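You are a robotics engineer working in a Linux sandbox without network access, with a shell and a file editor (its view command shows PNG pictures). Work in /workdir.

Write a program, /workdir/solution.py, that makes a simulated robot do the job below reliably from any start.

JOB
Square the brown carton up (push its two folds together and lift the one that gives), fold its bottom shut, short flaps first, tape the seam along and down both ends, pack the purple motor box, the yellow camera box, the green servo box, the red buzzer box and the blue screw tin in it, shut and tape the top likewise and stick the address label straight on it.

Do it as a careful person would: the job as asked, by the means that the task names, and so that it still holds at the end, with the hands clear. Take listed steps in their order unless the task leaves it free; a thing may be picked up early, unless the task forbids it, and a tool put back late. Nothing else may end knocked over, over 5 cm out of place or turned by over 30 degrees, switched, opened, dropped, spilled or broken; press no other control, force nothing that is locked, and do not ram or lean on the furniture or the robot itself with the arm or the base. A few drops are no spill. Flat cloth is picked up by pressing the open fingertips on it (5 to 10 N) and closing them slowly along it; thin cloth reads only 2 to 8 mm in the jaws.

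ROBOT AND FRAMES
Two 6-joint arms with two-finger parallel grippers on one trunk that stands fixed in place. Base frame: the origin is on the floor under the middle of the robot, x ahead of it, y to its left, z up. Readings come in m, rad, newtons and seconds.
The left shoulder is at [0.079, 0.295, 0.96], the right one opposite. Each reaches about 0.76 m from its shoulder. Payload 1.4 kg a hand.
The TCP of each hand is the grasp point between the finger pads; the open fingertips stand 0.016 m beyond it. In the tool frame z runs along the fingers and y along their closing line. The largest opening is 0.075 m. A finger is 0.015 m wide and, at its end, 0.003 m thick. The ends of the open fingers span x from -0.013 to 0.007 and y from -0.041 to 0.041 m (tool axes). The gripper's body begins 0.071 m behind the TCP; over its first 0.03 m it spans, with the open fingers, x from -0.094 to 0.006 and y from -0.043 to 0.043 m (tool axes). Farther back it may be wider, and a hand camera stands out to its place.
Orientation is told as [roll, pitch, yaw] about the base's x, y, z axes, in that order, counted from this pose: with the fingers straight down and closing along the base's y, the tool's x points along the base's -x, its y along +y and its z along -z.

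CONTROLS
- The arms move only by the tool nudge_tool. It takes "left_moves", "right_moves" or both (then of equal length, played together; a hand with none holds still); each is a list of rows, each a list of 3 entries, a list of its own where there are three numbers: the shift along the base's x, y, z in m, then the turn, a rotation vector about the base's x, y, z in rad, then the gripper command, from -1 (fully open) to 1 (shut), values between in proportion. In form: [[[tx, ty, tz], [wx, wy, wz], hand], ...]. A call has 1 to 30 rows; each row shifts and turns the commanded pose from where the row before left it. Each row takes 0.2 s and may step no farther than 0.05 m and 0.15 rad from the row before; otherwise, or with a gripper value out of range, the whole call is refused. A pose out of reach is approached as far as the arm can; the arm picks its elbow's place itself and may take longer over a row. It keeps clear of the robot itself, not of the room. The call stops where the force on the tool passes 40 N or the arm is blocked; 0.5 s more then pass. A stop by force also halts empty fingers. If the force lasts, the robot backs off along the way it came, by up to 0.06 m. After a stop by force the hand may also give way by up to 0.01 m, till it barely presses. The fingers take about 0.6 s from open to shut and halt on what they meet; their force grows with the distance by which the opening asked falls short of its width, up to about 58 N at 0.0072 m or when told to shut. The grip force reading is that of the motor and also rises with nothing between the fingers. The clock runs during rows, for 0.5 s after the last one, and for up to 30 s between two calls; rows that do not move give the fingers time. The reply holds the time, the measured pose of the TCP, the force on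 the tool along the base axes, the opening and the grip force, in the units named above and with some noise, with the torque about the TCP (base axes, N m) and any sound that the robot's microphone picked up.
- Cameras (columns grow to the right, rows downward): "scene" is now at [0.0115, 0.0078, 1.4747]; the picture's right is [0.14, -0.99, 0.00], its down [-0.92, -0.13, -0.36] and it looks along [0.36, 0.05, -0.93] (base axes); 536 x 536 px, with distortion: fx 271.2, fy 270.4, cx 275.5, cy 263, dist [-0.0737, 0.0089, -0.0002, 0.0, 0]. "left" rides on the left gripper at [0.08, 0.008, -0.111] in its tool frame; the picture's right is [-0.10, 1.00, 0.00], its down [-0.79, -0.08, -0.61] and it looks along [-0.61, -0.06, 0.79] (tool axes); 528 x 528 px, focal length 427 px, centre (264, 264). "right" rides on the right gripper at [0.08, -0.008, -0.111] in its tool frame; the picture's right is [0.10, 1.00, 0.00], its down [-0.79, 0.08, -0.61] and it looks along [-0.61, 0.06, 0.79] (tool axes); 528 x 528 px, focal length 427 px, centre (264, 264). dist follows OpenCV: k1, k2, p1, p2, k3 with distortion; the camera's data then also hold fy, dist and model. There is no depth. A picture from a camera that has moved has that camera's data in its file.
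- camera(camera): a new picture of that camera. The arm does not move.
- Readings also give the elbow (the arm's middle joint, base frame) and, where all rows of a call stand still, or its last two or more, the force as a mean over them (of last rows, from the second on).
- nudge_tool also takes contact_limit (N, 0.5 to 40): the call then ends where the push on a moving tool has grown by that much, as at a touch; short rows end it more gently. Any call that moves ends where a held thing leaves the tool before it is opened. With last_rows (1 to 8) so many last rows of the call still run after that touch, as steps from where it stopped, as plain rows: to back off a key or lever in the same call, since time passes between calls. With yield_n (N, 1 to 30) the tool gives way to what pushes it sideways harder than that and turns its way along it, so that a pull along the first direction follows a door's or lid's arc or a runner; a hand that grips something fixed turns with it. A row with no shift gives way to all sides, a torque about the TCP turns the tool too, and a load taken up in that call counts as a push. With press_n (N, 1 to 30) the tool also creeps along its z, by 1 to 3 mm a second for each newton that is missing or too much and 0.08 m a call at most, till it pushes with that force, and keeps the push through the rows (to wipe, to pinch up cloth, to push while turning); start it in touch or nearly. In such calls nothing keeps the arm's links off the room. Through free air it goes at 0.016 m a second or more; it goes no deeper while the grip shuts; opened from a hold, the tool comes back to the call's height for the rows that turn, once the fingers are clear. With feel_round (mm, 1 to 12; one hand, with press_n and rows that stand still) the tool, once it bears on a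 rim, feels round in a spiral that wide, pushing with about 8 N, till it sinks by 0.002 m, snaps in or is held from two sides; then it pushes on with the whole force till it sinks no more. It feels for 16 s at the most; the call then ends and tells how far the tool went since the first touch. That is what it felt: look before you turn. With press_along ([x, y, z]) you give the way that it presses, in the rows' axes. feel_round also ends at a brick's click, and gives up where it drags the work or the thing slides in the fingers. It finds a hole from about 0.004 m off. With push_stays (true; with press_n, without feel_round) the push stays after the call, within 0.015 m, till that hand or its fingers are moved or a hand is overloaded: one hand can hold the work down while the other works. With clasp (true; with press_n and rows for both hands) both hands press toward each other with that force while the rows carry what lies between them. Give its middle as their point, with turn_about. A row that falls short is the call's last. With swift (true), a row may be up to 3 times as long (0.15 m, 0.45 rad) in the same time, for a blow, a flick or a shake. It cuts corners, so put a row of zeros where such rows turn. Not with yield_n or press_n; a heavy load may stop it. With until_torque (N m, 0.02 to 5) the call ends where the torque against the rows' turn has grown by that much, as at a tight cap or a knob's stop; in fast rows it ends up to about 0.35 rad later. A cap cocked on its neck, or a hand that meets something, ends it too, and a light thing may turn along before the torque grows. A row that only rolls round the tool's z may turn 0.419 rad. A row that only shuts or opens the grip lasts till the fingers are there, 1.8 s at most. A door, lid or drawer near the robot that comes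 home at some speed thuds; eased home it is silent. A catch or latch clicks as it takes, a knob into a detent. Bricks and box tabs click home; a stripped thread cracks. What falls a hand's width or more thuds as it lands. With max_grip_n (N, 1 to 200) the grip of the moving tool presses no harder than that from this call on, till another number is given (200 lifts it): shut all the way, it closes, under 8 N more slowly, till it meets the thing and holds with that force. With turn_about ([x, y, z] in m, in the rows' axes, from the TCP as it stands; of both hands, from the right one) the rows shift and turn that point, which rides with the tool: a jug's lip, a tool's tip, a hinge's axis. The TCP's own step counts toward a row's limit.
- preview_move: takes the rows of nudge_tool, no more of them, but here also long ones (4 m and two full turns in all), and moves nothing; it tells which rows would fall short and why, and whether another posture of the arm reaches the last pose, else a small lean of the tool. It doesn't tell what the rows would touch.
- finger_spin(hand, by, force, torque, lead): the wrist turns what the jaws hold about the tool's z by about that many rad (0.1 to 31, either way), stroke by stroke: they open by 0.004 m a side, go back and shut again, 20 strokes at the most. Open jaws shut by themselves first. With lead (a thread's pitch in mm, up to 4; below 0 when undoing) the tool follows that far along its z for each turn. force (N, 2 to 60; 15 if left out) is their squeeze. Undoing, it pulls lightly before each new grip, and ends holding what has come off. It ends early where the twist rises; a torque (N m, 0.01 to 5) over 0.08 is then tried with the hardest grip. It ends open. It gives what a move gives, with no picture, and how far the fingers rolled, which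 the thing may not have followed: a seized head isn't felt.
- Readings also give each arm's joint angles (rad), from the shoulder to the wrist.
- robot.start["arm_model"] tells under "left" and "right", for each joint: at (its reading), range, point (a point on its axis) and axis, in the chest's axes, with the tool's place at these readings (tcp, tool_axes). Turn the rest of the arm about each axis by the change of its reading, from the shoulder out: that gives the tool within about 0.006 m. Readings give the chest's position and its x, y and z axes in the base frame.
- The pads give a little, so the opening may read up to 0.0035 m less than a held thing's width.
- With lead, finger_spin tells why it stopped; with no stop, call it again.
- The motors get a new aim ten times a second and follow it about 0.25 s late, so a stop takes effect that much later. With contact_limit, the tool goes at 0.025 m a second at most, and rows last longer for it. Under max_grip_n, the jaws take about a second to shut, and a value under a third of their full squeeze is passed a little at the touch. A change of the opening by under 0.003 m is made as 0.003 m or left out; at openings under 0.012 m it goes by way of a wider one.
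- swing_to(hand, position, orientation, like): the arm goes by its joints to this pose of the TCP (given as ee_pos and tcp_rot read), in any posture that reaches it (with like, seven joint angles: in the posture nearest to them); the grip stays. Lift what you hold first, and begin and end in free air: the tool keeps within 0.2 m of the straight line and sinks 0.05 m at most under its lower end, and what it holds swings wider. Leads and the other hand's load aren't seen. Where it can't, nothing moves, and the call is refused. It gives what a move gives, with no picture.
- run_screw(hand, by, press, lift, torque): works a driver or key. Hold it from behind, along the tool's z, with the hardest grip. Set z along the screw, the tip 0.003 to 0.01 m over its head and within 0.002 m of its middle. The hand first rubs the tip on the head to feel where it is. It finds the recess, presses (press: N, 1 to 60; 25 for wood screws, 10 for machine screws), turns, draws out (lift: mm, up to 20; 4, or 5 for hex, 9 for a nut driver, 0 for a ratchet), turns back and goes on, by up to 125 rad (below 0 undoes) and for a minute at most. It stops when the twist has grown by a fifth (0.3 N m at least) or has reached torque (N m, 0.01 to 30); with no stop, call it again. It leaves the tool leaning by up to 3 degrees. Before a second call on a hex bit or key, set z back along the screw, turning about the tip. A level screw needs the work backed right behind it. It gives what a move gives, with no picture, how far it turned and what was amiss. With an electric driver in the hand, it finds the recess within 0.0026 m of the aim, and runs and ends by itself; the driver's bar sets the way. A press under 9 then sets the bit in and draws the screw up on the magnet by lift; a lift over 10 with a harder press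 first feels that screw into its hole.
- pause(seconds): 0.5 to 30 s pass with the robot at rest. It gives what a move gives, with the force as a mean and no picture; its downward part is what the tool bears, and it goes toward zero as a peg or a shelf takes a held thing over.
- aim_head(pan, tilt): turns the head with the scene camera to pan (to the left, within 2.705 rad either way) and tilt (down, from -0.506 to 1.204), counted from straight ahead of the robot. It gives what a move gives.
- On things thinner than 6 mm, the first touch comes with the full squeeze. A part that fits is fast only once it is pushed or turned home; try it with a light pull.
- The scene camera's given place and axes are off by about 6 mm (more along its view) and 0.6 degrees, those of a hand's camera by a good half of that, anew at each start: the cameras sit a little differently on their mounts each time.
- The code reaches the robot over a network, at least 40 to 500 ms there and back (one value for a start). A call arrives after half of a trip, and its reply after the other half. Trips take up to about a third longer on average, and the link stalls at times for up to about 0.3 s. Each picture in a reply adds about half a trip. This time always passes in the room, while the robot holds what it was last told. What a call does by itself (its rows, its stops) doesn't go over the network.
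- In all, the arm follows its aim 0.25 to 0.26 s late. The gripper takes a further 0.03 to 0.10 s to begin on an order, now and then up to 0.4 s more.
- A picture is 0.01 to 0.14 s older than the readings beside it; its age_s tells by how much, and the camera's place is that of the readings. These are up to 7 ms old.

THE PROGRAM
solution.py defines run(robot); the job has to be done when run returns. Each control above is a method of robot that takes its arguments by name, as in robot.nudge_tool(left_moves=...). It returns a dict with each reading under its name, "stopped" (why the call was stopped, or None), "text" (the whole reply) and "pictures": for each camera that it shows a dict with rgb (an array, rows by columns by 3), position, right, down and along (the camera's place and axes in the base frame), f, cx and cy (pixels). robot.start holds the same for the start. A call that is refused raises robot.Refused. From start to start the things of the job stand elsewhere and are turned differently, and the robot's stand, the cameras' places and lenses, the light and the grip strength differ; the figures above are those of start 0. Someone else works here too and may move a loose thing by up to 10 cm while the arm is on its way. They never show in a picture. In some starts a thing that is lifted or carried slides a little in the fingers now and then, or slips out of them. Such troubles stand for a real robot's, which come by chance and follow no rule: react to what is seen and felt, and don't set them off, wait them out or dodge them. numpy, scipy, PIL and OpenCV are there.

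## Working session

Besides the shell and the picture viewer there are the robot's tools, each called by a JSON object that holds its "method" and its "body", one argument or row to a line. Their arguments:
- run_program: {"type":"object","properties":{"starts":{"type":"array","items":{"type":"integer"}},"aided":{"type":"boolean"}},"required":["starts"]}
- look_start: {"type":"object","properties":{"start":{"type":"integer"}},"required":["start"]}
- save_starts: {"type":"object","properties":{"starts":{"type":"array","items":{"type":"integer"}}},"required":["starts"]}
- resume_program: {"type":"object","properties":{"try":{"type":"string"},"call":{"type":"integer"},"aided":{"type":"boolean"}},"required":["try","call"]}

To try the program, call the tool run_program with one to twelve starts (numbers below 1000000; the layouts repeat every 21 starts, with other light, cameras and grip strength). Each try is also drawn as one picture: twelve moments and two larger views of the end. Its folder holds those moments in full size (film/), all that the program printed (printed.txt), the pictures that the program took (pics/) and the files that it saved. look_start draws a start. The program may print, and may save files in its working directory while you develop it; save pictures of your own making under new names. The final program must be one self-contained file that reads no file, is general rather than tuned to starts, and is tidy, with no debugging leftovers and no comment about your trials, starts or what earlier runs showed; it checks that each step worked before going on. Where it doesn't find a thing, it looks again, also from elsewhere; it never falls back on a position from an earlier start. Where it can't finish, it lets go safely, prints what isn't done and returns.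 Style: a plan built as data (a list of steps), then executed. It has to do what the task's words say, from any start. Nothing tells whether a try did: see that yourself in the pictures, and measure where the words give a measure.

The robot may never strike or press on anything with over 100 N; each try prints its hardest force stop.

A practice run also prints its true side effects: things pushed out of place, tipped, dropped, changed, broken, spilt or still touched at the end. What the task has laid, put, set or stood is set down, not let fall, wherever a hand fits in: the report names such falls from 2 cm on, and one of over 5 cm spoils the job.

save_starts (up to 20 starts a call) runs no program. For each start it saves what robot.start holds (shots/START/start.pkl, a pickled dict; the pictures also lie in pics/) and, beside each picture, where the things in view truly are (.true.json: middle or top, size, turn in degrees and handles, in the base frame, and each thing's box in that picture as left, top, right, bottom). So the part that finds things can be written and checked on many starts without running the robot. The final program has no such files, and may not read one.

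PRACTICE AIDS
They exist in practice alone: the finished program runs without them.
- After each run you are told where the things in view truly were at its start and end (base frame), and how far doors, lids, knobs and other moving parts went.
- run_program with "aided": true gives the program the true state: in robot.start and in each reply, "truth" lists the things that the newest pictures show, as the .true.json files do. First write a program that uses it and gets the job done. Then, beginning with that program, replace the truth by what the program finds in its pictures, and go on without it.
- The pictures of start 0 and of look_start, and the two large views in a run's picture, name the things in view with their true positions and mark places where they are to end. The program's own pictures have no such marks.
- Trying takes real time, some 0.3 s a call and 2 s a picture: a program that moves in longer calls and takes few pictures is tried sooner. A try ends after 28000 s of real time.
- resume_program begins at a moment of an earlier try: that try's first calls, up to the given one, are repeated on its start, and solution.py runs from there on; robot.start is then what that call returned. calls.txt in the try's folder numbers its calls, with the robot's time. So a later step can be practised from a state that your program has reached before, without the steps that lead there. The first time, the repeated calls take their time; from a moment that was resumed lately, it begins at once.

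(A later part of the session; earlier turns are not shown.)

```bash
cd /workdir; cat prim.py; cat plan.py
```

```text
from plan import *
def flat(v): return unit(np.asarray(v)*V(1,1,0))
def azim(h,p): return flat(p-V(0.06,0.3*SIDE[h],0))
def st(g,keys=('LW','LB','RB','FB','BB')):
    s=state(g); c,R=g.mem['carton']; return f"c={c.round(3)} yaw={np.degrees(np.arctan2(R[1,0],R[0,0])):.0f} up={R[2,2]:.2f} "+' '.join(w for w in s.split() if w[:2] in keys)
def box(g):
    c,R=g.mem['carton']; return c,flat(R[:,0])
def side(b,n):
    """hinge centre, outward normal, half depth for the side whose normal is nearest to n"""
    c,ex=b; ey=np.cross(Z,ex); k=np.argmax([n@v for v in (ex,-ex,ey,-ey)]); n=(ex,-ex,ey,-ey)[k]
    return c+n*(0.112 if k<2 else 0.0765)+Z*(0.042 if k<2 else 0.045),n
def least(h,fn,lo=0,hi=50,m=0.12):
    for pitch in range(lo,hi+1,2):
        if min(margin(h,*w[:2]) for w in fn(pitch))>m: return pitch
    raise Exception('unreachable')
class Servo:
    def __init__(s,g,h,lim=0.025,down=None): s.g,s.h,s.c,s.lim,s.down=g,h,np.zeros(3),lim,down
    def go(s,w,step=0.008,hold=0,gain=0.8,**kw):
        if s.down is not None: s.c[2]=min(s.c[2],-s.down)
        r=s.g.move(**{s.h:(w[0]+s.c,)+tuple(w[1:])},step=step,hold=hold,**kw); s.e=s.g.pose(s.h)[0]-w[0]; s.c=np.clip(s.c-gain*s.e,-s.lim,s.lim); return r
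def pinchpose(h,H,n,along,pitch,z=0.056):
    m=np.cross(n,Z); P=H+m*along+Z*z; a=azim(h,P); m=m*np.sign(m@a)
    R=tool(-Z+m*np.tan(np.radians(pitch)),-m); return P,R
def drag(g,h,n0,goal,along=0):
    b=box(g); H,n=side(b,n0); dyaw=np.degrees(np.arctan2(np.cross(b[1],goal[1])[2],b[1]@goal[1]))
    def path(pitch):
        P,R=pinchpose(h,H,n,along,pitch); c1=V(goal[0][0],goal[0][1],b[0][2])
        return [(P+Z*0.055,R)]+[(b[0]+(c1-b[0])*u+Rz(dyaw*u)@(P-b[0]),Rz(dyaw*u)@R) for u in np.linspace(0,1,7)]
    pitch=least(h,path,hi=60,m=0.06); W=path(pitch); print('drag pitch',pitch)
    goto(g,h,W[0],0.05); s=Servo(g,h); s.go(W[0]); s.go(W[1],step=0.015); g.hand(h,0)
    g.move(**{h:[(p+s.c,R) for p,R in W[2:]]},step=0.012,turn=0.08); s.go(W[-1]); s.go(W[-1]); g.hand(h,0.04)
    g.move(**{h:(g.cmd[h][0]-g.cmd[h][1][:,2]*0.055,None)}); print('dragged',st(g))
def lean(h,P,R,pitch): return rv(np.cross(azim(h,P),Z)*np.radians(pitch))@R
def bracepose(h,H,n,gap,along=0):
    m=np.cross(n,Z); m=m*np.sign(m@azim(h,H)); best=None
    for k in (0.8,0.55):
      for x in (-m,m):
        for fw in (0.1,0.4,0.7,1.0):
            w=at(H+m*along+n*(0.0015+gap)-Z*0.025,tool(-Z-n*k+m*fw,x),V(0,0,0.018)); mm=min(margin(h,*w),0.4)+0.01*k
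            if best is None or mm>best[0]: best=(mm,w)
    return best[1]
def brace(g,k,n0,along=0,into=0.012):
    H,n=side(box(g),n0); w=bracepose(k,H,n,-into,along); goto(g,k,(w[0]+n*0.05,w[1]),0); g.move(**{k:w},step=0.015)
def unbrace(g,k):
    p,R=g.cmd[k]; g.move(**{k:(p-0.04*flat(R[:,2])+Z*0.01,R)})
def jawpose(h,H,n,inb,z,w,pitch,along=-0.012):
    m=np.cross(n,Z); m=m*np.sign(m@azim(h,H)); R=tool(-Z+m*np.tan(np.radians(pitch)),-m)
    return at(H+m*along-n*(inb-w/2)+Z*z,R,V(-0.003,0,0.016))+(grip_for(w),)
def shortflap(g,h,n0,r=0.058):
    brace(g,OTHER[h],-n0,-0.012); print('braced',st(g)); H,n=side(box(g),n0)
    def J(inb,z,w=0.075): return jawpose(h,H,n,inb,z,w,least(h,lambda p:[jawpose(h,H,n,inb,z,w,p)],m=0.06))
    def A(a): a=np.radians(a); return J(r*np.sin(a)-0.005*np.cos(a),r*np.cos(a)+0.002*np.sin(a))
    goto(g,h,J(-0.035,r),0.075); s=Servo(g,h,lim=0.02); s.go(J(-0.02,r))
    for a in range(0,111,10):
        s.go(A(a))
        if a%30==0 and a: print(a,g.force(h),(s.e*1000).round(),(s.c*1000).round(),st(g))
    for a in [(0.045,-0.02,0.055),(0.03,-0.02,0.035),(0.013,-0.02,0.02)]: s.go(J(*a))
    s.go(J(0.003,-0.02,0),hold=3); print('squeezed',g.r[h+'_opening'],st(g))
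    s.go(J(0.05,-0.02,0.075),hold=1); g.move(**{h:[J(0.05,0.03)]}); print('creased',st(g)); unbrace(g,OTHER[h])
def park(g,h):
    s=SIDE[h]; goto(g,h,(V(0.36,0.36*s,1.03),Ry(-25)@DOWN))
def longflap(g,h,n0,r=0.058,dwell=0):
    park(g,h); brace(g,OTHER[h],-n0); print('braced',st(g)); H,n=side(box(g),n0); m=np.cross(n,Z); m=m*np.sign(m@azim(h,H))
    def J(inb,z):
        P=H-n*inb+Z*z; d=unit(azim(h,H)-0.7*n); f=lambda p:at(P,tool(-Z+d*np.tan(np.radians(p)),-m),V(-0.003,0,0.016)); return f(least(h,lambda p:[f(p)],lo=16,hi=60,m=0.08))
    def A(a,gap=0): a=np.radians(a); return J(r*np.sin(a)-(0.005+gap)*np.cos(a),r*np.cos(a)+(0.002+gap)*np.sin(a))
    goto(g,h,J(-0.035,r),0); s=Servo(g,h,lim=0.022); s.go(J(-0.02,r))
    for a in range(0,91,10):
        s.go(A(a))
        if a%30==0 and a: print(a,g.force(h),(s.e*1000).round(),(s.c*1000).round(),st(g))
    s.go(A(95)); print(95,g.force(h),(s.e*1000).round(),(s.c*1000).round(),st(g))
    if dwell: g.note(g.robot.pause(seconds=dwell))
    g.move(**{h:[A(70,0.01),A(50,0.015),J(0.03,0.08)]}); print('folded',st(g)); unbrace(g,OTHER[h])
GUN=np.array([(u,-0.016,0,0.02) for u in(-0.14,-0.11,-0.08,-0.05)]+[(0.036+0.03*np.cos(a),0.008+0.03*np.sin(a),0,0.034) for a in np.arange(6)*np.pi/3]+[(u,v,w,0.014) for u,v in((0.144,-0.053),(0.134,-0.035),(0.11,-0.04)) for w in(-0.016,0.016)])
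def hold_gun(g,G,gp):
    g.mem['gun_held']=True; g.mem['load']={'right':np.c_[(GUN[:,:3]-gp)@G,GUN[:,3]]}; g.mem.update(G=G,gp=gp)
def drop_gun(g): g.mem['gun_held']=False; g.mem['load']={}
def take_gun(g):
    h='right'; g.look(); t=g.truth['red tape gun']; c=np.array(t['centre']); Rg=Rz(t['yaw']); g.mem['gun_home']=(c,Rg)
    gp=V(-0.062,-0.016,-0.002); G=graspR(20,1); P=c+Rg@gp
    goto(g,h,(P+Z*0.07,Rg@G),0.06); s=Servo(g,h); s.go((P+Z*0.05,Rg@G),step=0.02); s.go((P,Rg@G),step=0.02); g.hand(h,0); hold_gun(g,G,gp)
    Rg=Rz(73); c=V(0.48,-0.325,0.769)-Rg@V(0.036,0.008,0); P2=c+Rg@gp
    g.move(right=[(P+Z*0.09,None),(P2+Z*0.09,Rg@G)]); g.move(right=[(P2+Z*0.004,Rg@G)],hold=2,step=0.015)
    g.hand(h,0.06); drop_gun(g); g.move(right=(P2+Z*0.12,None)); g.look(); t=g.truth['red tape gun']
    c=np.array(t['centre']); Rg=Rz(t['yaw']); G=graspR(20,-1); gp=V(-0.058,-0.016,-0.004); P=c+Rg@gp
    goto(g,h,(P+Z*0.07,Rg@G),0.06); s=Servo(g,h); s.go((P+Z*0.05,Rg@G),step=0.02); s.go((P,Rg@G),step=0.02); g.hand(h,0); hold_gun(g,G,gp)
    g.move(right=(P+Z*0.12,None),step=0.02); g.show(h)
def both(g,S,W,step=0.008,gain=0.8,**kw):
    r=g.move(**{h:(W[h][0]+S[h].c,)+tuple(W[h][1:]) for h in W},step=step,**kw)
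    for h in W: s=S[h]; s.e=g.pose(h)[0]-W[h][0]; s.c=np.clip(s.c-gain*s.e,-s.lim,s.lim)
    return r
def longpose(h,b,nl,inb,z):
    H,n=side(b,nl*SIDE[h]); m=np.cross(n,Z); m=m*np.sign(m@X); P=H-n*inb+Z*z
    f=lambda p:at(P,tool(-Z-n*0.65+m*np.tan(np.radians(p)),-m),V(-0.003,0,0.016)); return f(least(h,lambda p:[f(p)],hi=60,m=0.1))
def longflaps(g,nl,r=0.058,dwell=0):
    b=box(g); J=lambda inb,z:{h:longpose(h,b,nl,inb,z) for h in SIDE}
    def A(a,gap=0): a=np.radians(a); return J(r*np.sin(a)-(0.004+gap)*np.cos(a),r*np.cos(a)+(0.002+gap)*np.sin(a))
    for h in SIDE: goto(g,h,J(-0.04,r)[h],0)
    S={h:Servo(g,h,lim=0.025) for h in SIDE}; both(g,S,J(-0.02,r))
    for a in range(0,91,10):
        both(g,S,A(a))
        if a in(20,30,40,60): print(a,*[(g.force(h),(S[h].e*1000).round(),(S[h].c*1000).round()) for h in SIDE],st(g))
        if max(np.linalg.norm(S[h].e) for h in SIDE)>0.02: print('jam'); g.move(**J(-0.04,r)); return
    both(g,S,A(94)); print(st(g))
    if dwell: g.note(g.robot.pause(seconds=dwell))
    g.move(**{h:[A(70,0.01)[h],A(50,0.015)[h],J(0.0,0.08)[h]] for h in SIDE}); print('folded',st(g))
ROLLER=V(0.144,-0.053,0)
def gunpose(g,P,t,e,tilt=0):
    Rg=rv(t*np.radians(tilt))@gunR(t,e); return P+Rg@(g.mem['gp']-ROLLER),Rg@g.mem['G']
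def roller(g):
    p,R=g.pose('right'); return p+R@g.mem['G'].T@(ROLLER-g.mem['gp'])
def holdpose(c,t,s,z,pitch=30,w=0.05):
    return at(c+t*s+Z*z,tool(-Z-t*np.tan(np.radians(pitch)),t),V(0.003,0,0.016))+(grip_for(w),)
def local(g,P,t): c=g.mem['carton'][0]; return (V((P-c)@t,(P-c)@np.cross(Z,t),(P-c)[2])*1000).round(1)
def regun(g,cam='right'):
    g.look(cam); p,R=g.pose('right'); cg,Rg=gun_true(g.truth['red tape gun'],R@g.mem['G'].T); hold_gun(g,Rg.T@R,Rg.T@(p-cg))
def vantage(g,h,target,d,dist,n=400,keep=0.03):
    rng=np.random.default_rng(0); C=[]; q0=g.q(h)
    for k in range(n):
        dd=unit(unit(d)+rng.normal(0,0.25,3)*rng.random()); ds=dist*np.exp(rng.normal(0,0.12)); w=aimpose(h,target,dd,ds,x=rng.normal(0,1,3),up=0.2)
        if margin(h,*w)>0.1: C.append((np.arccos(min(1,dd@unit(d)))*3+abs(np.log(ds/dist))*3+np.linalg.norm((ik(h,*w)-q0)*WEIGHT),w))
    for cost,w in sorted(C,key=lambda a:a[0]):
        if gaps(h,ik(h,*w),local_of(g,h,0.075),truth_boxes(g),other_of(g,h)).min()>keep: return w
def peek(g,h,target,d,dist):
    w=vantage(g,h,target,d,dist)
    if w is None: print('no vantage'); return
    goto(g,h,w,0.075); return g.look(h)
SOFT=1/V(400,700,340,11,11.5,12)
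def wrench(h,q,r,F): return jac(h,q).T@np.r_[F,np.cross(r,F)]
def loaded(g,w,F=np.zeros(3)):
    """command that makes the gun rest at pose w while the roller is pushed with F"""
    h='right'; q=ik(h,*w); M=w[1]@g.mem['G'].T
    dq=V(0.02,0.0067,0.0148,0.461,0.491,0.762)*wrench(h,q,M@V(0.002,0.008,0.047),-Z)+SOFT*wrench(h,q,M@(ROLLER-g.mem['gp']),F)
    return fk(h,q-dq)
class Roll:
    def __init__(s,g,c,t): s.g,s.c,s.t,s.b=g,c,t,np.zeros(3)
    def go(s,S,z,e,a=None,F=0,gain=0.6,tilt=0,**kw):
        n=np.zeros(3) if a is None else s.t*np.sin(np.radians(a))+Z*np.cos(np.radians(a)); P=s.c+s.t*S+Z*z
        s.g.move(right=loaded(s.g,gunpose(s.g,P+s.b,s.t,e,tilt),n*F),step=0.008,turn=0.05,**kw); s.e=roller(s.g)-P; s.b=np.clip(s.b-gain*(s.e-n*(n@s.e)),-0.015,0.015)
def sidehold(g,c,t):
    """left fingertip pose on the top, clear of the gun's way"""
    n=np.cross(t,Z); Q=[ik('right',*gunpose(g,c+t*s+Z*(0.0475+z),t,e)) for s,z,e in[(0,.011,65),(.05,.011,55),(.11,.011,42),(.124,-.055,40),(.13,-.055,60),(.145,-.055,74)]]
    C,r=balls('right',[q for q in Q if q is not None],local_of(g,'right')); oth=(C.reshape(-1,3),np.tile(r,len(C))); cand=[]
    for s in(-0.075,-0.06):
        for pitch in(30,40,50):
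            for az in range(-100,1,20):
                for roll in range(0,360,30):
                    w=at(c+t*s+n*0.042+Z*0.0475,tool(-Z+Rz(az)@-t*np.tan(np.radians(pitch)),Rz(roll)@t),V(0,0,0.018))
                    if min(margin('left',*w),margin('left',w[0]+Z*0.03,w[1]))>0.1: cand.append((ik('left',*w),w,(s,pitch,az,roll)))
    gp=gaps('left',[a[0] for a in cand],hand_balls('left',0),[(c,np.c_[t,-n,Z],V(.113,.078,.046))],oth)
    sc=np.where(gp[:,0]>-0.003,np.minimum(gp[:,1],0.06),-1)-0.02*np.array([np.linalg.norm((a[0]-g.q('left'))*WEIGHT) for a in cand]); i=sc.argmax(); print('sidehold',cand[i][2],gp[i]); return cand[i][1]
def pressed(h,w,F,r=V(0,0,0.018)):
    q=ik(h,*w[:2]); return fk(h,q-SOFT*wrench(h,q,w[1]@r,F))+tuple(w[2:])

def guninfo(g,t,cam='scene'):
    s=st(g,()) if cam=='scene' else g.look(cam) and ''; cg,Rg=gun_true(g.truth['red tape gun'],g.pose('right')[1]@g.mem['G'].T); n=np.cross(Z,t)
    return f"{local(g,roller(g),t)} true {local(g,cg+Rg@ROLLER,t)} e {np.degrees(np.arcsin(-Rg[2,0])):.0f} w.z {np.degrees(Rg[2,2]):.1f} w.t {np.degrees(Rg[:,2]@t):.1f} {s[:24]}"
def sidehold(g,c,t,top=0.0475):
    n=np.cross(t,Z); path=[(s,.011,e) for s,e in zip(np.linspace(-.03,.11,6),np.linspace(68,42,6))]+[(.124,-.02,40),(.124,-.055,40),(.13,-.055,60),(.145,-.055,70)]
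    Q=[ik('right',*gunpose(g,c+t*s+Z*(top+z),t,e)) for s,z,e in path]
    C,r=balls('right',[q for q in Q[3:] if q is not None],local_of(g,'right')); oth=(C.reshape(-1,3),np.tile(r,len(C))); cand=[]
    for s in(-0.075,-0.05):
        for pitch in(30,40,50,60):
            for az in range(-100,1,20):
                for roll in range(0,360,30):
                    w=at(c+t*s+n*0.046+Z*top,tool(-Z+Rz(az)@-t*np.tan(np.radians(pitch)),Rz(roll)@t),V(0,0,0.018))
                    if min(margin('left',*w),margin('left',w[0]+Z*0.03,w[1]))>0.1: cand.append((ik('left',*w),w,(s,pitch,az,roll)))
    gp=gaps('left',[a[0] for a in cand],hand_balls('left',0),[(c,np.c_[t,-n,Z],V(.113,.078,.046))],oth)
    sc=np.where(gp[:,0]>-0.003,np.minimum(gp[:,1],0.06),-1)-0.01*np.array([np.linalg.norm((a[0]-g.q('left'))*WEIGHT) for a in cand])-0.0003*np.array([a[2][1] for a in cand]); i=sc.argmax(); print('sidehold',cand[i][2],gp[i]); return cand[i][1]
class Roll:
    def __init__(s,g,c,t): s.g,s.c,s.t,s.b,s.d=g,c,t,np.zeros(3),{}
    def go(s,S,z,e,a=None,F=0,gain=0.6,left=None,step=0.008,**kw):
        n=np.zeros(3) if a is None else s.t*np.sin(np.radians(a))+Z*np.cos(np.radians(a)); P=s.c+s.t*S+Z*z+sum((d*m for d,m in s.d.values()),np.zeros(3))*(1 if a is not None else 1)
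        s.g.move(right=loaded(s.g,gunpose(s.g,P+s.b,s.t,e),n*F),left=left,step=step,turn=0.05,**kw); s.e=roller(s.g)-P; s.b=np.clip(s.b-gain*(s.e-n*(n@s.e)),-0.015,0.015)
        if F>=3: s.d[a]=(np.clip(s.d.get(a,(0,n))[0]+0.7*(n@s.e),-0.012,0.012),n)
    def force(s,a):
        g=s.g; h='right'; qc=ik(h,*g.cmd[h]); qa=g.q(h); M=fk(h,qa)[1]@g.mem['G'].T; n=s.t*np.sin(np.radians(a))+Z*np.cos(np.radians(a))
        dq=qa-qc-V(0.02,0.0067,0.0148,0.461,0.491,0.762)*wrench(h,qa,M@V(0.002,0.008,0.047),-Z); A=SOFT*wrench(h,qa,M@(ROLLER-g.mem['gp']),n)/V(2,4,4,10,10,10)
        return round(A@(dq/V(2,4,4,10,10,10))/(A@A),1)
def toppress(g,c,t,top=0.0475):
    n=np.cross(t,Z); path=[(.10,.011,42),(.124,-.0,40),(.124,-.055,40),(.13,-.055,60),(.145,-.055,70)]
    Q=[ik('right',*gunpose(g,c+t*s+Z*(top+z),t,e)) for s,z,e in path]
    C,r=balls('right',[q for q in Q if q is not None],local_of(g,'right')); oth=(C.reshape(-1,3),np.tile(r,len(C))); cand=[]
    for s in(-0.05,-0.03):
        for pitch in(10,20,30,40,50):
            for az in range(-100,1,20):
                for roll in range(0,360,30):
                    w=at(c+t*s+n*0.035+Z*top,tool(-Z+Rz(az)@-t*np.tan(np.radians(pitch)),Rz(roll)@t),V(0,0,0.018))
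                    if min(margin('left',*w),margin('left',w[0]+Z*0.03,w[1]))>0.1: cand.append((ik('left',*w),w,(s,pitch,az,roll)))
    gp=gaps('left',[a[0] for a in cand],hand_balls('left',0),[(c,np.c_[t,-n,Z],V(.113,.078,.046))],oth)
    tq=np.array([np.linalg.norm(wrench('left',a[0],a[1][1][:,2]*0.018,Z)[3:]) for a in cand])
    sc=np.where(gp[:,0]>-0.003,np.minimum(gp[:,1],0.03),-1)-0.005*np.array([np.linalg.norm((a[0]-g.q('left'))*WEIGHT) for a in cand])-0.15*tq; i=sc.argmax(); print('toppress',cand[i][2],gp[i],tq[i]); return cand[i][1]
GIVE=1/33
class Roll:
    """keeps the roller on a path in the carton's mid-plane; the frame c follows the faces it feels"""
    def __init__(s,g,c,t): s.g,s.c,s.t,s.b=g,c.copy(),t,np.zeros(3)
    def normal(s,a): return s.t*np.sin(np.radians(a))+Z*np.cos(np.radians(a))
    def bend(s,M,F): r=M@(ROLLER-s.g.mem['gp']); w=M[:,2]; return np.cross(w*(w@np.cross(r,F))*GIVE,r)
    def go(s,S,z,e,a=0,F=0,gain=0.6,left=None,step=0.008,**kw):
        n=s.normal(a); P=s.c+s.t*S+Z*z; M=gunR(s.t,e)
        s.g.move(right=loaded(s.g,gunpose(s.g,P+s.b-s.bend(M,n*F),s.t,e),n*F),left=left,step=step,turn=0.05,**kw)
        s.F=s.force(a) if F else 0; s.at=roller(s.g)+s.bend(M,n*s.F); s.e=s.at-P; dn=n*(n@s.e)*(F>0); s.b=np.clip(s.b-gain*(s.e-dn),-0.015,0.015)
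< truncated lines 203-247 >
...); info(T[-1])
    go([(P(180),0.03,0)],step=0.008); info('free')
def drag(g,goal,sides=(X,-X,Y,-Y),hands=SIDE):
    b=box(g); dyaw=(np.degrees(np.arctan2(np.cross(b[1],goal[1])[2],b[1]@goal[1]))+90)%180-90; c1=V(goal[0][0],goal[0][1],b[0][2]); best=(-9,)
    for h in hands:
      for n0 in sides:
        H,n=side(b,n0); m=np.cross(n,Z); P=H+Z*0.056
        for sx in(-1,1):
          for pitch in range(-50,51,10):
            R=tool(-Z+m*np.tan(np.radians(pitch)),m*sx); W=[(P+Z*0.055,R)]+[(b[0]+(c1-b[0])*u+Rz(dyaw*u)@(P-b[0]),Rz(dyaw*u)@R) for u in np.linspace(0,1,7)]
            sc=min(0.3,*[margin(h,*w) for w in W])-0.002*abs(pitch)-(pitch*sx>25)
            if sc>best[0]: best=(sc,h,W,n0,sx,pitch)
    sc,h,W=best[:3]; print('drag',round(sc,2),h,best[3:]); assert sc>-0.05
    goto(g,h,W[0],0.05); s=Servo(g,h); s.go(W[0]); s.go(W[1],step=0.015); g.hand(h,0)
    g.move(**{h:[(p+s.c,R) for p,R in W[2:]]},step=0.012,turn=0.08); s.go(W[-1]); s.go(W[-1]); g.hand(h,0.04)
    g.move(**{h:(g.cmd[h][0]+Z*0.055,None)}); print('dragged',st(g)); return h
def shortflaps(g,last=112,dwell=15,r=0.055):
    b=box(g); K=('LT','RT','FT','BT')
    def J(h,inb,z):
        H,n=side(b,Y*SIDE[h]); P=H-n*inb+Z*z; m=np.cross(n,Z); m=m*np.sign(m@X)
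        return at(P,tool(-Z-n*0.55+m*0.15,n),V(-0.013,0,0.016))
    def A(a,gap=0): a=np.radians(a); return {h:J(h,r*np.sin(a)-(0.0015+gap)*np.cos(a),r*np.cos(a)+(0.0015+gap)*np.sin(a)) for h in SIDE}
    for h in SIDE: goto(g,h,A(0,0.03)[h],0)
    S={h:Servo(g,h,lim=0.025) for h in SIDE}; both(g,S,A(0,0.012))
    for a in np.linspace(0,last,10): both(g,S,A(a))
    g.note(g.robot.pause(seconds=dwell)); s=st(g,K)
    g.move(**{h:[A(a)[h] for a in(100,80,60,40,20)]+[A(0,0.03)[h]] for h in SIDE},step=0.015); print(s,'->',st(g,K))
K4=('LT','RT','FT','BT')
def endtip(b,h,a,face,lean,gap=0,r=0.055):
    H,n=side(b,Y*SIDE[h]); m=np.cross(n,Z); m=m*np.sign(m@X); a=np.radians(a); u=-n*np.sin(a)+Z*np.cos(a); o=n*np.cos(a)+Z*np.sin(a)
    return at(H+u*r+o*face*(0.0015+gap),tool(-Z-n*np.tan(np.radians(lean))+m*0.15,n),V(-0.013 if face>0 else 0.006,0,0.016))
def flare(g,last=-70):
    b=box(g); A=lambda a,gap=0,r=0.055:{h:endtip(b,h,a,-1,30,gap,r) for h in SIDE}
    for h in SIDE: goto(g,h,A(0,0.022,0.09)[h],0)
    S={h:Servo(g,h) for h in SIDE}; both(g,S,A(0,0.022))
    for a in np.linspace(10,last,6): both(g,S,A(a))
    s=st(g,K4); g.move(**{h:[A(a)[h] for a in(-50,-30)]+[A(-20,0,0.10)[h]] for h in SIDE},step=0.015); print(s,'->',st(g,K4))
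def shortflaps(g,first=-40,last=128,dwell=20):
    b=box(g); A=lambda a,gap=0,r=0.055:{h:endtip(b,h,a,1,np.interp(a,[0,100],[50,29]),gap,r) for h in SIDE}
    for h in SIDE: goto(g,h,A(first,0.03,0.07)[h],0)
    S={h:Servo(g,h,lim=0.025) for h in SIDE}; both(g,S,A(first,0.015))
    for i,a in enumerate(np.linspace(first,last,13)):
        both(g,S,A(a))
        if i%3==0 and i: print(round(a),*[(g.force(h),(S[h].e*1000).round(),(S[h].c*1000).round()) for h in SIDE],st(g,K4)[-28:])
    g.note(g.robot.pause(seconds=dwell)); s=st(g,K4)
    g.move(**{h:[A(a)[h] for a in(100,80,60,40)]+[A(20,0.01,0.07)[h]] for h in SIDE},step=0.015); print(s,'->',st(g,K4))
def item_boxes(g,skip):
    t=g.truth.pop(skip); B=truth_boxes(g); g.truth[skip]=t; return B
def pack(g,h,name,s,l,leans):
    st(g); t=g.truth[name]; c=np.array(t['centre']); size=np.array(t['size']); B=item_boxes(g,name); oth=other_of(g,h)
    cc,ex=box(g); ey=ex*np.sign(ex[1]); el=np.cross(ey,Z); fw=-ey*SIDE[h]; floor=TABLE+0.0065
    yaws=range(0,360,15) if 'tin' in name else t['yaw']+np.array([0,90,180,270]) if 'red' not in name else t['yaw']+np.array([90,270])
    depth,width=size[1],size[0]; P=c*V(1,1,0)+Z*(TABLE+max(size[2]-0.012,0.020)); best=(-9,)
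    for yaw in yaws:
        f=Rz(yaw)@X; depth,width=size[:2] if (yaw-t['yaw'])%180<1 or (yaw-t['yaw'])%180>179 else size[1::-1]
        for pitch in range(0,56,5):
            R=tool(-Z+f*np.tan(np.radians(pitch)),-f); W=[(P,R),(P+Z*0.05,R)]; m=min(margin(h,*w) for w in W)
            if m<0.05: continue
            gp=gaps(h,[ik(h,*w) for w in W],hand_balls(h,width+0.016),B[1:],oth).min(); lean=np.clip(pitch,*leans)
            sc=min(m,0.2)+10*min(gp,0.012)-0.004*abs(pitch-lean)-0.001*abs(pitch-np.mean(leans))
            if sc>best[0]: best=(sc,R,f,pitch,lean,gp,m,depth,width)
    sc,R,f,pitch,lean,gp,m,depth,width=best; print(name,'pitch',pitch,'lean',lean,'gap %.3f margin %.2f'%(gp,m))
    R2=rv(np.cross(-Z,el)*np.radians(7)*l/0.027)@tool(-Z+fw*np.tan(np.radians(lean)),-fw)
    foot=c*V(1,1,0)+Z*TABLE+f*depth/2*np.sign(pitch-lean); goal=cc*V(1,1,0)+ey*s+el*l+Z*(floor+0.004+abs(l)*0.1)+fw*depth/2*np.sign(pitch-lean); P2=goal+R2@R.T@(P-foot)
    goto(g,h,(P+Z*0.05,R),width+0.022); sv=Servo(g,h); sv.go((P+Z*0.035,R),step=0.02); sv.go((P,R),step=0.015); g.hand(h,0,max_grip_n=20); print(' open',g.r[h+'_opening'],(sv.e*1000).round())
    del g.truth[name]; g.mem['load']={h:np.array([np.r_[R.T@(c-P),0.03]])}; g.move(**{h:(P+Z*0.07,R)},step=0.025)
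    up=Z*(TABLE+0.175-goal[2])-el*l*0.6
    Ru=next(r for r in(rv(np.cross(azim(h,P2),Z)*np.radians(k))@R2 for k in range(0,40,4)) if margin(h,P2+up,r)>0.08)
    down=[(P2+up*u,rv(logr(Ru@R2.T)*max(0,(u-0.5)*2))@R2) for u in(1,0.75,0.5,0.25,0.1,0)]
    print(' place',min(round(float(margin(h,*w)),2) for w in down),[round(float(gaps(h,ik(h,*w),hand_balls(h,width+0.008),carton_boxes(*g.mem['carton'],{k:v for k,v in g.mem['ang'].items()})[1:]).min()),3) for w in down])
    goto(g,h,down[0]); sv=Servo(g,h)
    for w in down[1:]: sv.go(w,step=0.015)
    g.hand(h,width+0.010); g.mem['load']={}; g.move(**{h:[(p+sv.c,r) for p,r in down[::-1]]},step=0.025); g.look(h); t=g.truth.get(name)
    if t: d=np.array(t['centre'])-cc; print(' at',V(d@ey,d@el).round(3),'z',t['centre'][2],'tilt',t['tilt'],st(g,K4))
def retake_gun(g):
    h='right'; g.look(); t=g.truth['red tape gun']; c=np.array(t['centre']); Rg=Rz(t['yaw']); G=graspR(20,-1); gp=V(-0.058,-0.016,-0.004); P=c+Rg@gp
    goto(g,h,(P+Z*0.07,Rg@G),0.06); s=Servo(g,h); s.go((P+Z*0.05,Rg@G),step=0.02); s.go((P,Rg@G),step=0.02); g.hand(h,0,max_grip_n=200); hold_gun(g,G,gp)
    g.move(right=(P+Z*0.12,None),step=0.02); regun(g)
def tape(g):
    st(g); c,t=box(g); t=-t*np.sign(t[0]); n=np.cross(t,Z); r=Roll(g,c,t)
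    def info(tag): s=guninfo(g,t); print(tag,r.F,(r.e*1000).round(),'dc',local(g,r.c,t),s[s.index('true'):s.index('w.z')])
    print([round(float(margin('right',*gunpose(g,c+t*S+Z*z,t,e))),2) for S,z,e in[(-0.15,0.03,78),(-0.124,-0.008,78),(-0.103,0.06,76),(0,0.057,58),(0.103,0.057,41),(0.124,-0.008,38),(0.13,-0.008,62)]])
    goto(g,'right',loaded(g,gunpose(g,c-t*0.15+Z*0.03,t,78))); r.go(-0.14,-0.008,78); regun(g)
    HP=lambda z,w:holdpose(c,t,0.03,z,30,w)
    goto(g,'left',HP(0.115,0.055),0.055); s=Servo(g,'left'); s.go(HP(0.10,0.055))
    for z in(0.085,0.07,0.058,0.05): s.go(HP(z,0.055-(0.085-z)*0.5))
    A=HP(0.047,0.036); A=(A[0]+s.c*V(1,1,0),)+A[1:]; g.move(left=pressed('left',A,Z*16),step=0.005,turn=0.03,hold=2); print(g.force('left'),(g.pose('left')[0]-A[0])*1000,st(g,K4)); r.c,_=box(g)
    r.go(-0.128,-0.008,78)
    r.go(-0.124,-0.008,78,-90,1); r.go(-0.124,-0.008,78,-90,4.5,left=pressed('left',A,Z*16+t*3.5)); info('wall')
    for z in(0.008,0.024,0.036,0.04): r.go(-0.124,z,78,-90,4.5)
    r.go(-0.126,0.04,78,left=pressed('left',A,Z*10))
    for a in(-90,-45,0): r.go(-0.1135+0.0135*np.sin(np.radians(a)),0.047+0.0135*np.cos(np.radians(a)),77)
    r.go(-0.103,0.059,76); r.go(-0.103,0.057,76,0,2); r.go(-0.103,0.057,76,0,4.5); info('press'); r.go(-0.095,0.057,76,0,4.5)
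    g.move(left=A,step=0.008); p,R=A[:2]; g.move(left=[(p+Z*0.02,R),(p+Z*0.025+n*0.11+t*0.04,R,1.0)],step=0.02)
    for S in np.arange(-0.07,0.09,0.03): r.go(S,0.057,np.interp(S,[-0.1,0.1],[74,43]),0,4.5)
    r.go(0.092,0.057,43,0,4.5); info(92)
    w=toppress(g,c,t); goto(g,'left',(w[0]+Z*0.03,w[1]),0); s=Servo(g,'left'); s.go((w[0]+Z*0.008,w[1])); w=(w[0]+s.c*V(1,1,0),w[1]); g.move(left=w,step=0.01); g.move(left=pressed('left',w,Z*18),step=0.005,turn=0.03,hold=2)
    r.go(0.103,0.057,41,0,4.5); r.go(0.103,0.060,41)
    for a in(0,45,90): r.go(0.1135+0.0135*np.sin(np.radians(a)),0.047+0.0135*np.cos(np.radians(a)),38)
    r.go(0.127,0.037,38); r.go(0.124,0.037,38,90,1.5); r.go(0.124,0.037,38,90,4.5,left=pressed('left',w,Z*18-t*3)); info('press')
    for z in(0.024,0.008,-0.008): r.go(0.124,z,38,90,4.5)
    info(z)
    for e in(46,54,62): r.go(0.124+max(0,e-52)*0.0006,-0.008,e,90,2.9)
    p,R=g.cmd['right']; g.move(right=[(p+t*0.04,R)],left=pressed('left',w,Z*10),step=0.01)
    g.move(left=[w,(w[0]+Z*0.03,w[1])],step=0.01); park(g,'left'); print(st(g,K4))
def labelR(d,pitch,sx): p=np.radians(pitch); return tool(d*np.cos(p)-Z*np.sin(p),np.cross(Z,d)*sx)
TIP=V(-0.003,0,0.016)
def linfo(g,cam='scene'):
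    g.look(cam); t=g.truth['address label']; p,R=g.pose('left'); return f"label {t['centre']} yaw {t['yaw']} tilt {t['tilt']} z {t['foot_top_z']} size {t['size']} rel {((np.array(t['centre'])-p)@R*1000).round()} F {g.force('left')} open {g.r['left_opening']}"
from lib import *
OTHER={'left':'right','right':'left'}
def turn(axis,a):
    c,s=np.cos(a),np.sin(a); i,j=(axis+1)%3,(axis+2)%3; R=np.zeros((len(a),3,3)); R[:,axis,axis]=1
    R[:,i,i]=R[:,j,j]=c; R[:,i,j]=-s; R[:,j,i]=s; return R
def hand_balls(h,w):
    B=[]
    for s in(-1,1):
        for z,x0,t in((0.012,-0.009,0.003),(0,-0.018,0.005),(-0.015,-0.032,0.007),(-0.03,-0.046,0.008),(-0.045,-0.062,0.009),(-0.062,-0.083,0.011)):
            B+=[(x,s*(w/2+t*0.9),z,t+0.001) for x in np.linspace(x0,0.006-t,2+int(-x0/0.025))]
    B+=[(x,y,-0.086,0.016) for x in(-0.079,-0.044,-0.009) for y in(-0.028,0,0.028)]
    B+=[(-0.044,0,z,0.031) for z in(-0.12,-0.15,-0.18)]+[(x,0,-0.128,0.007) for x in(0,0.02,0.04,0.06)]+[(0.088,0.008*SIDE[h],-0.122,0.017)]
    return np.array(B)
def balls(h,Q,local):
    s=SIDE[h]; Q=np.atleast_2d(Q); R=turn(2,-s*Q[:,0]); p1=V(0.06,0.3*s,0.96)+R[:,:,0]*0.02
    R=R@turn(1,Q[:,1]); p2=p1+R[:,:,2]*0.264
    R=R@turn(1,Q[:,2]-np.pi/2); p2b=p2+R[:,:,2]*0.055; p3=p2+R@V(0.245,0,0.06)
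    R=R@turn(1,Q[:,3]); p4=p3+R[:,:,0]*0.074; motor=p4+R[:,:,2]*0.055
    R=R@turn(2,s*(Q[:,4]-np.pi/2))@turn(0,-s*Q[:,5]); p=p4+R@V(0.1663,0,-0.044); R=R@T0
    arm=[p1+(p2-p1)*u for u in(0.4,0.7,1)]+[p2b+(p3-p2b)*u for u in(0,0.25,0.5,0.75,1)]+[p4,motor]
    C=np.concatenate([np.stack(arm,1),p[:,None]+np.einsum('nij,kj->nki',R,local[:,:3])],1)
    return BASE[h][0]+C@BASE[h][1].T,np.r_[[0.042]*3,[0.036]*5,0.034,0.036,local[:,3]]
def gaps(h,Q,local,boxes,other=None):
    """least distance to each box (and last to the other arm) for each posture"""
    C,r=balls(h,Q,local); out=[]
    for c,R,half in boxes:
        d=np.abs((C-c)@R)-half; out.append((np.linalg.norm(np.maximum(d,0),axis=2)+np.minimum(d.max(2),0)-r).min(1))
    if other is not None:
        D=np.sqrt(np.maximum((C**2).sum(2)[...,None]+(other[0]**2).sum(1)-2*C@other[0].T,0)); out.append((D-r[:,None]-other[1]).min((1,2))-0.015)
    return np.array(out).T
WEIGHT=V(0.45,0.4,0.35,0.25,0.2,0.12)
def route(h,q0,q1,local,boxes,other,keep=0.03,seed=0):
    need=np.minimum(keep,gaps(h,[q0,q1],local,boxes,other).min(0)-0.004); rng=np.random.default_rng(seed)
    def dist(a,b): return np.linalg.norm((a-b)*WEIGHT,axis=-1)
    def free(a,b): return (gaps(h,np.linspace(a,b,2+int(dist(a,b)/0.012)),local,boxes,other)>=need).all()
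    if free(q0,q1): return [q0,q1]
    lo=np.maximum(QLO+0.08,np.minimum(q0,q1)-0.7); hi=np.minimum(QHI-0.04,np.maximum(q0,q1)+0.7); lo[2]=max(lo[2],A2+0.25)
    trees=[([q0],[-1]),([q1],[-1])]; path=None
    def grow(tree,q,reach):
        i=int(np.argmin(dist(np.array(tree[0]),q))); a=tree[0][i]; b=a+(q-a)*min(1,reach/max(dist(a,q),1e-9))
        if not free(a,b): return None
        tree[0].append(b); tree[1].append(i); return b
    def back(tree):
        i=len(tree[0])-1; P=[]
        while i>=0: P.append(tree[0][i]); i=tree[1][i]
        return P
    for it in range(3000):
        b=grow(trees[it%2],rng.uniform(lo,hi),rng.choice([0.04,0.12]))
        if b is not None and grow(trees[1-it%2],b,9) is not None: path=back(trees[0])[::-1]+back(trees[1])[1:]; break
    if path is None: return None
    for it in range(80):
        i,j=sorted(rng.integers(0,len(path)-1,2))
        if i==j: continue
        a=path[i]+(path[i+1]-path[i])*rng.random(); b=path[j]+(path[j+1]-path[j])*rng.random()
        if free(a,b): path=path[:i+1]+[a,b]+path[j+1:]
    out=[path[0]]; i=0
    while i<len(path)-1:
        i=next(j for j in range(len(path)-1,i,-1) if j==i+1 or free(path[i],path[j])); out.append(path[i])
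    return out
def rows_of(h,path,ds=0.035,dq=0.11):
    W=[]
    for a,b in zip(path,path[1:]):
        n=1
        while True:
            w=[fk(h,q) for q in np.linspace(a,b,n+1)]
            if all(np.linalg.norm(u[0]-v[0])<=ds and np.linalg.norm(logr(v[1]@u[1].T))<=dq for u,v in zip(w,w[1:])): break
            n+=1
        W+=w[1:]
    return W
I3=np.eye(3)
FIXED=[(V(0.6,0,0.64),I3,V(0.36,0.9,0.10)),(V(0.0,0,0.79),I3,V(0.165,0.42,0.108)),(V(0,0,1.2),I3,V(0.06,0.05,0.4))]
def carton_boxes(c,R,ang):
    """ang: dict like {'LB':deg}; walls as one block"""
    out=[(c,R,V(0.1135,0.078,0.0465))]
    for k,n,d,half,zh in(('L',X,0.112,0.073,0.042),('R',-X,0.112,0.073,0.042),('F',-Y,0.0765,0.11,0.045),('B',Y,0.0765,0.11,0.045)):
        for e,s in(('B',-1),('T',1)):
            a=np.radians(ang.get(k+e,0)); u=-np.sin(a)*n+np.cos(a)*Z*s; m=np.cross(Z,n)
            out.append((c+R@(n*d+Z*s*zh+u*0.038),R@np.c_[u,m,np.cross(u,m)],V(0.038,half,0.0015)))
    return out
def truth_boxes(g):
    T=g.truth; out=list(FIXED)+[(V(g.mem.get('board',0.74)+0.05,0,0.9),I3,V(0.05,0.3,0.2))]
    for n,t in T.items():
        if n.split()[0] in('purple','yellow','green','blue','label','address') or n=='red buzzer box' or (n=='red tape gun' and not g.mem.get('gun_held')):
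            out.append((np.array(t['centre']),Rz(t['yaw']),np.array(t['size'])/2))
    ang={''.join(w[0] for w in n[13:].split()[:2]).upper():t['now'] for n,t in T.items() if 'now' in t}
    return out+carton_boxes(*g.mem['carton'],ang)
def local_of(g,h,w=None):
    B=hand_balls(h,max(g.r[h+'_opening'],w or 0))
    return np.vstack([B,g.mem['load'][h]]) if h in g.mem.get('load',{}) else B
def other_of(g,h):
    k=OTHER[h]; C,r=balls(k,g.q(k),local_of(g,k)); return C[0],r
def goto(g,h,w,width=None,ds=0.035,dq=0.11):
    q0=ik(h,*g.cmd[h]); q0=g.q(h) if q0 is None else q0; q1=ik(h,*w[:2]); assert q1 is not None and margin(h,*w[:2])>0,'goto unreachable'
    loc=local_of(g,h,width); B=truth_boxes(g); o=other_of(g,h); e=gaps(h,q1,loc,B,o)[0]
    if e.min()<0.004: print('  goal close',e.argmin(),len(B),e.min().round(3)); assert e.min()>-0.004
    P=route(h,q0,q1,loc,B,o); assert P is not None,'no route'
    return g.move(**{h:[a+((grip_for(width),) if width is not None else ()) for a in rows_of(h,P,ds,dq)]},hold=1)
def clear(g,h,w,width=0):
    q=ik(h,*w[:2]); return None if q is None else gaps(h,q,hand_balls(h,width),truth_boxes(g),other_of(g,h))[0]
```

```bash
cd /workdir; cat see.py; cat ov.py; cat lay.py; ls runs/082_start4 runs/082_start4/pics; cat runs/082_start4/printed.txt
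```

```text
"""see.py [run] cols size sel...: montage of a run's pics; scene pics are cropped to the table. sel: index ranges a:b or globs"""
import sys,glob,cv2,numpy as np,os
a=sys.argv[1:]; run=sorted(glob.glob('/workdir/runs/*'))[-1]
if '_' in a[0] or len(a[0])==3: run=glob.glob('/workdir/runs/'+a.pop(0)+'*')[0]
cols,size=int(a[0]),int(a[1]); P=sorted(glob.glob(run+'/pics/*.png')); F=[]
for s in a[2:]:
    if ':' in s: F+=P[slice(*[int(x) if x else None for x in s.split(':')])]
    else: F+=sorted(glob.glob(f'{run}/pics/{s}.png'))or sorted(glob.glob(f'{run}/{s}.png'))or sorted(glob.glob(f'{run}/{s}'))
ims=[]
for f in F:
    im=cv2.imread(f)
    if 'scene' in os.path.basename(f) and '/pics/' in f: x,y,w=[int(v) for v in os.environ.get('CROP','150,80,250').split(',')]; im=im[y:y+w,x:x+w]
    im=cv2.resize(im,(size,size*im.shape[0]//im.shape[1]),interpolation=cv2.INTER_CUBIC if im.shape[1]<size else cv2.INTER_AREA); im=(255*(im/255.)**float(os.environ.get('GAM',0.7))).astype(np.uint8)
    cv2.putText(im,os.path.basename(f)[:-4],(3,14),0,0.5,(0,255,255),1); ims.append(im)
H=max(i.shape[0] for i in ims); ims=[np.pad(i,((0,H-i.shape[0]),(0,0),(0,0))) for i in ims]; ims+=[ims[0]*0]*(-len(ims)%cols)
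cv2.imwrite('/workdir/v/a.png',np.vstack([np.hstack(ims[i:i+cols]) for i in range(0,len(ims),cols)])); print(run,len(P),'pics')
from prim import *
class G(Rig):
    def __init__(s,path): s.cmd,s.grip,s.r,s.truth,s.mem=pickle.load(open('/workdir/runs/'+path+'.pkl','rb'))[:5]
EDG=[(i,j) for i in range(8) for j in range(i) if bin(i^j).count('1')==1]
SG=np.array([[(i>>k&1)*2-1 for k in range(3)] for i in range(8)])
class View:
    def __init__(s,cam,crop=None,k=4):
        s.cam=cam if isinstance(cam,Cam) else load_cam(cam); s.k=k; x,y,w=crop or (0,0,s.cam.rgb.shape[0]); s.o=V(x,y)
        s.im=(255*(cv2.resize(s.cam.rgb[y:y+w,x:x+w,::-1],None,fx=k,fy=k,interpolation=cv2.INTER_CUBIC)/255.)**0.65).astype(np.uint8)
    def px(s,P): return np.round((s.cam.project(P)-s.o+0.5)*s.k-0.5).astype(np.int32)
    def line(s,P,col=(0,255,255),closed=False): cv2.polylines(s.im,[s.px(np.array(P))],closed,col,1)
    def box(s,b,col=(255,0,255)):
        P=b[0]+(SG*b[2])@b[1].T
        for i,j in EDG: s.line(P[[i,j]],col)
    def hand(s,p,R,w=0):
        for k in(-1,1): s.line(p+np.array([[0.007,k*w/2,-0.07],[0.007,k*w/2,0.016],[-0.013,k*w/2,0.016],[-0.094,k*w/2,-0.06]])@R.T)
        s.box((p+R@V(0.088,0,-0.122),R,V(.011,.011,.011)),(0,255,0))
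def out(*v): cv2.imwrite('/workdir/v/a.png',np.hstack([a.im for a in v]))
def fixed(path,g=None):
    cam=load_cam(path); c=path[:-4].split('_')[-1]; d=json.load(open(path[:-4]+'.json'))
    if c!='scene':
        a=CAMA[c]; Rc=Rot.align_vectors([a,unit([-0.79,-0.08*SIDE[c],-0.61])],[Z,Y])[0].as_matrix(); cam.p,cam.R=tobase(c,(cam.p,cam.R)); R=cam.R@Rc.T; q=ik(c,cam.p-R@CAMP[c],R); cam.p,cam.R=shifted(c,(cam.p,cam.R),q,OFF4[c]+slack(c,q))
    cam.p=cam.p+cam.R@MOUNT4[c][:3]; cam.R=cam.R@rv(MOUNT4[c][3:]); return cam
def rect(cam,o,u,v,U,Vv,k=3000):
    a,b=np.meshgrid(np.arange(U[0],U[1],1/k),np.arange(Vv[1],Vv[0],-1/k)); uv=cam.project(o+a[...,None]*u+b[...,None]*v).astype(np.float32)
    im=(255*(cv2.remap(cam.rgb[...,::-1],uv[...,0],uv[...,1],cv2.INTER_CUBIC)/255.)**0.65).astype(np.uint8)
    for z in np.arange(np.ceil(Vv[0]*100),Vv[1]*100): y=int((Vv[1]-z/100)*k); cv2.line(im,(0,y),(12,y),(0,255,255)); cv2.putText(im,f'{z*10:.0f}',(14,y+4),0,0.4,(0,255,255))
    return im
from lib import *
import glob
def things(s):
    T={}
    for f in sorted(glob.glob(f'/workdir/shots/{s}/pics/*.true.json')):
        for t in json.load(open(f))['things']: T[t['name']]=t
    if 'brown carton' not in T:
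        t=T['brown carton inside']; c=np.array(t['top'])+Rz(t['yaw'])@V(0,0.039,0); c[2]=0.742; T['brown carton']=dict(centre=c.tolist(),yaw=t['yaw'])
    return T
COL={'purple motor box':(160,40,140),'yellow camera box':(0,220,220),'green servo box':(0,150,0),'red buzzer box':(0,0,220),'blue screw tin':(220,60,0),'label feeder':(60,60,60),'address label':(200,200,200),'red tape gun':(0,100,255)}
if __name__=='__main__':
    S=380; ims=[]
    for s in range(21):
        T=things(s); im=np.full((int(0.68*S),int(1.05*S),3),255,np.uint8)
        px=lambda P:np.round(np.c_[(0.55-P[:,1])*S,(0.85-P[:,0])*S]).astype(np.int32)
        # table from ortho picture
        cam=load_cam(f'shots/{s}/pics/000_scene.png'); jj,ii=np.meshgrid(np.arange(im.shape[1]),np.arange(im.shape[0]))
        uv=cam.project(np.stack([0.85-ii/S,0.55-jj/S,0*ii+0.74],-1)).astype(np.float32)
        im=cv2.remap(cam.rgb[...,::-1],uv[...,0],uv[...,1],cv2.INTER_LINEAR); im=(255*(im/255.)**0.7).astype(np.uint8)
        def rect(c,yaw,x0,x1,y0,y1,col):
            P=np.array([[x0,y0,0],[x1,y0,0],[x1,y1,0],[x0,y1,0]])@Rz(yaw).T+c; cv2.polylines(im,[px(P)],True,col,1)
        for n,c in COL.items():
            if n in T: t=T[n]; a,b=np.array(t['size'][:2])/2; rect(np.array(t['centre']),t['yaw'],-a,a,-b,b,c)
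        t=T['brown carton']; rect(np.array(t['centre']),t['yaw'],-0.11,0.26,-0.12,0.12,(255,255,255))
        for x in (0.3,0.5,0.7):
            for y in (-0.3,0,0.3): cv2.drawMarker(im,tuple(int(v) for v in px(np.array([[x,y]]))[0]),(255,0,255),0,6)
        cv2.putText(im,str(s),(5,20),0,0.7,(0,255,255),2); ims.append(im)
    ims+=[ims[0]*0]*3
    cv2.imwrite('v/a.png',np.vstack([np.hstack(ims[i:i+4]) for i in range(0,24,4)]))
runs/082_start4:
a.pkl
b.pkl
calls.txt
film
film.png
pics
printed.txt
solution.py

runs/082_start4/pics:
546_scene.json
546_scene.png
552_left.json
552_left.png
554_left.json
554_left.png
556_left.json
556_left.png
558_left.json
558_left.png
560_left.json
560_left.png
562_left.json
562_left.png
564_left.json
564_left.png
565_scene.json
565_scene.png
{(10, 1): 0.12, (10, -1): 0.39, (20, 1): 0.17, (20, -1): 0.7, (30, 1): 0.06, (30, -1): 0.81}
label [0.608, 0.371, 0.815] yaw -114.0 tilt 0 z [0.814, 0.816] size [0.076, 0.114, 0.0] rel [ -3. -13.  53.] F [-4.7 -1.9  2.3] open 0.0319 [0.0007 0.0011 0.0009]
CHECKPOINT a call 491 clock 678.7
label [0.609, 0.37, 0.822] yaw -114.0 tilt 0 z [0.815, 0.828] size [0.076, 0.114, 0.0] rel [ -2. -16.  51.] F [-2.6 -0.3  3.2] open 0.0003
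label [0.607, 0.369, 0.824] yaw -114.0 tilt 6 z [0.815, 0.832] size [0.076, 0.114, 0.0] rel [ -1. -12.  53.] F [ 4.8  1.9 -4.6] open 0.0001 [ 0.0018 -0.0004 -0.002 ]
label [0.599, 0.374, 0.833] yaw -113.0 tilt 19 z [0.815, 0.851] size [0.076, 0.114, 0.0] rel [ 0. -3. 56.] F [ 4.2  1.1 -2.6] open 0.0001 [ 0.0022  0.0018 -0.0014]
label [0.58, 0.381, 0.848] yaw -113.0 tilt 34 z [0.818, 0.877] size [0.076, 0.114, 0.0] rel [ 0.  9. 54.] F [ 4.1  2.  -2.7] open 0.0003 [ 0.0006  0.0012 -0.0002]
label [0.565, 0.386, 0.872] yaw -113.0 tilt 35 z [0.843, 0.902] size [0.076, 0.114, 0.0] rel [ 0. 11. 54.] F [ 4.5  1.1 -3. ] open 0.0001 [-0.0001 -0.0006  0.0003]
label [0.556, 0.391, 0.91] yaw -113.0 tilt 35 z [0.881, 0.94] size [0.076, 0.114, 0.0] rel [ 0. 10. 54.] F [ 0.3 -1.1 -3.3] open 0.0001 [-0.0003  0.0003 -0.002 ]
CHECKPOINT b call 504 clock 687.8
```

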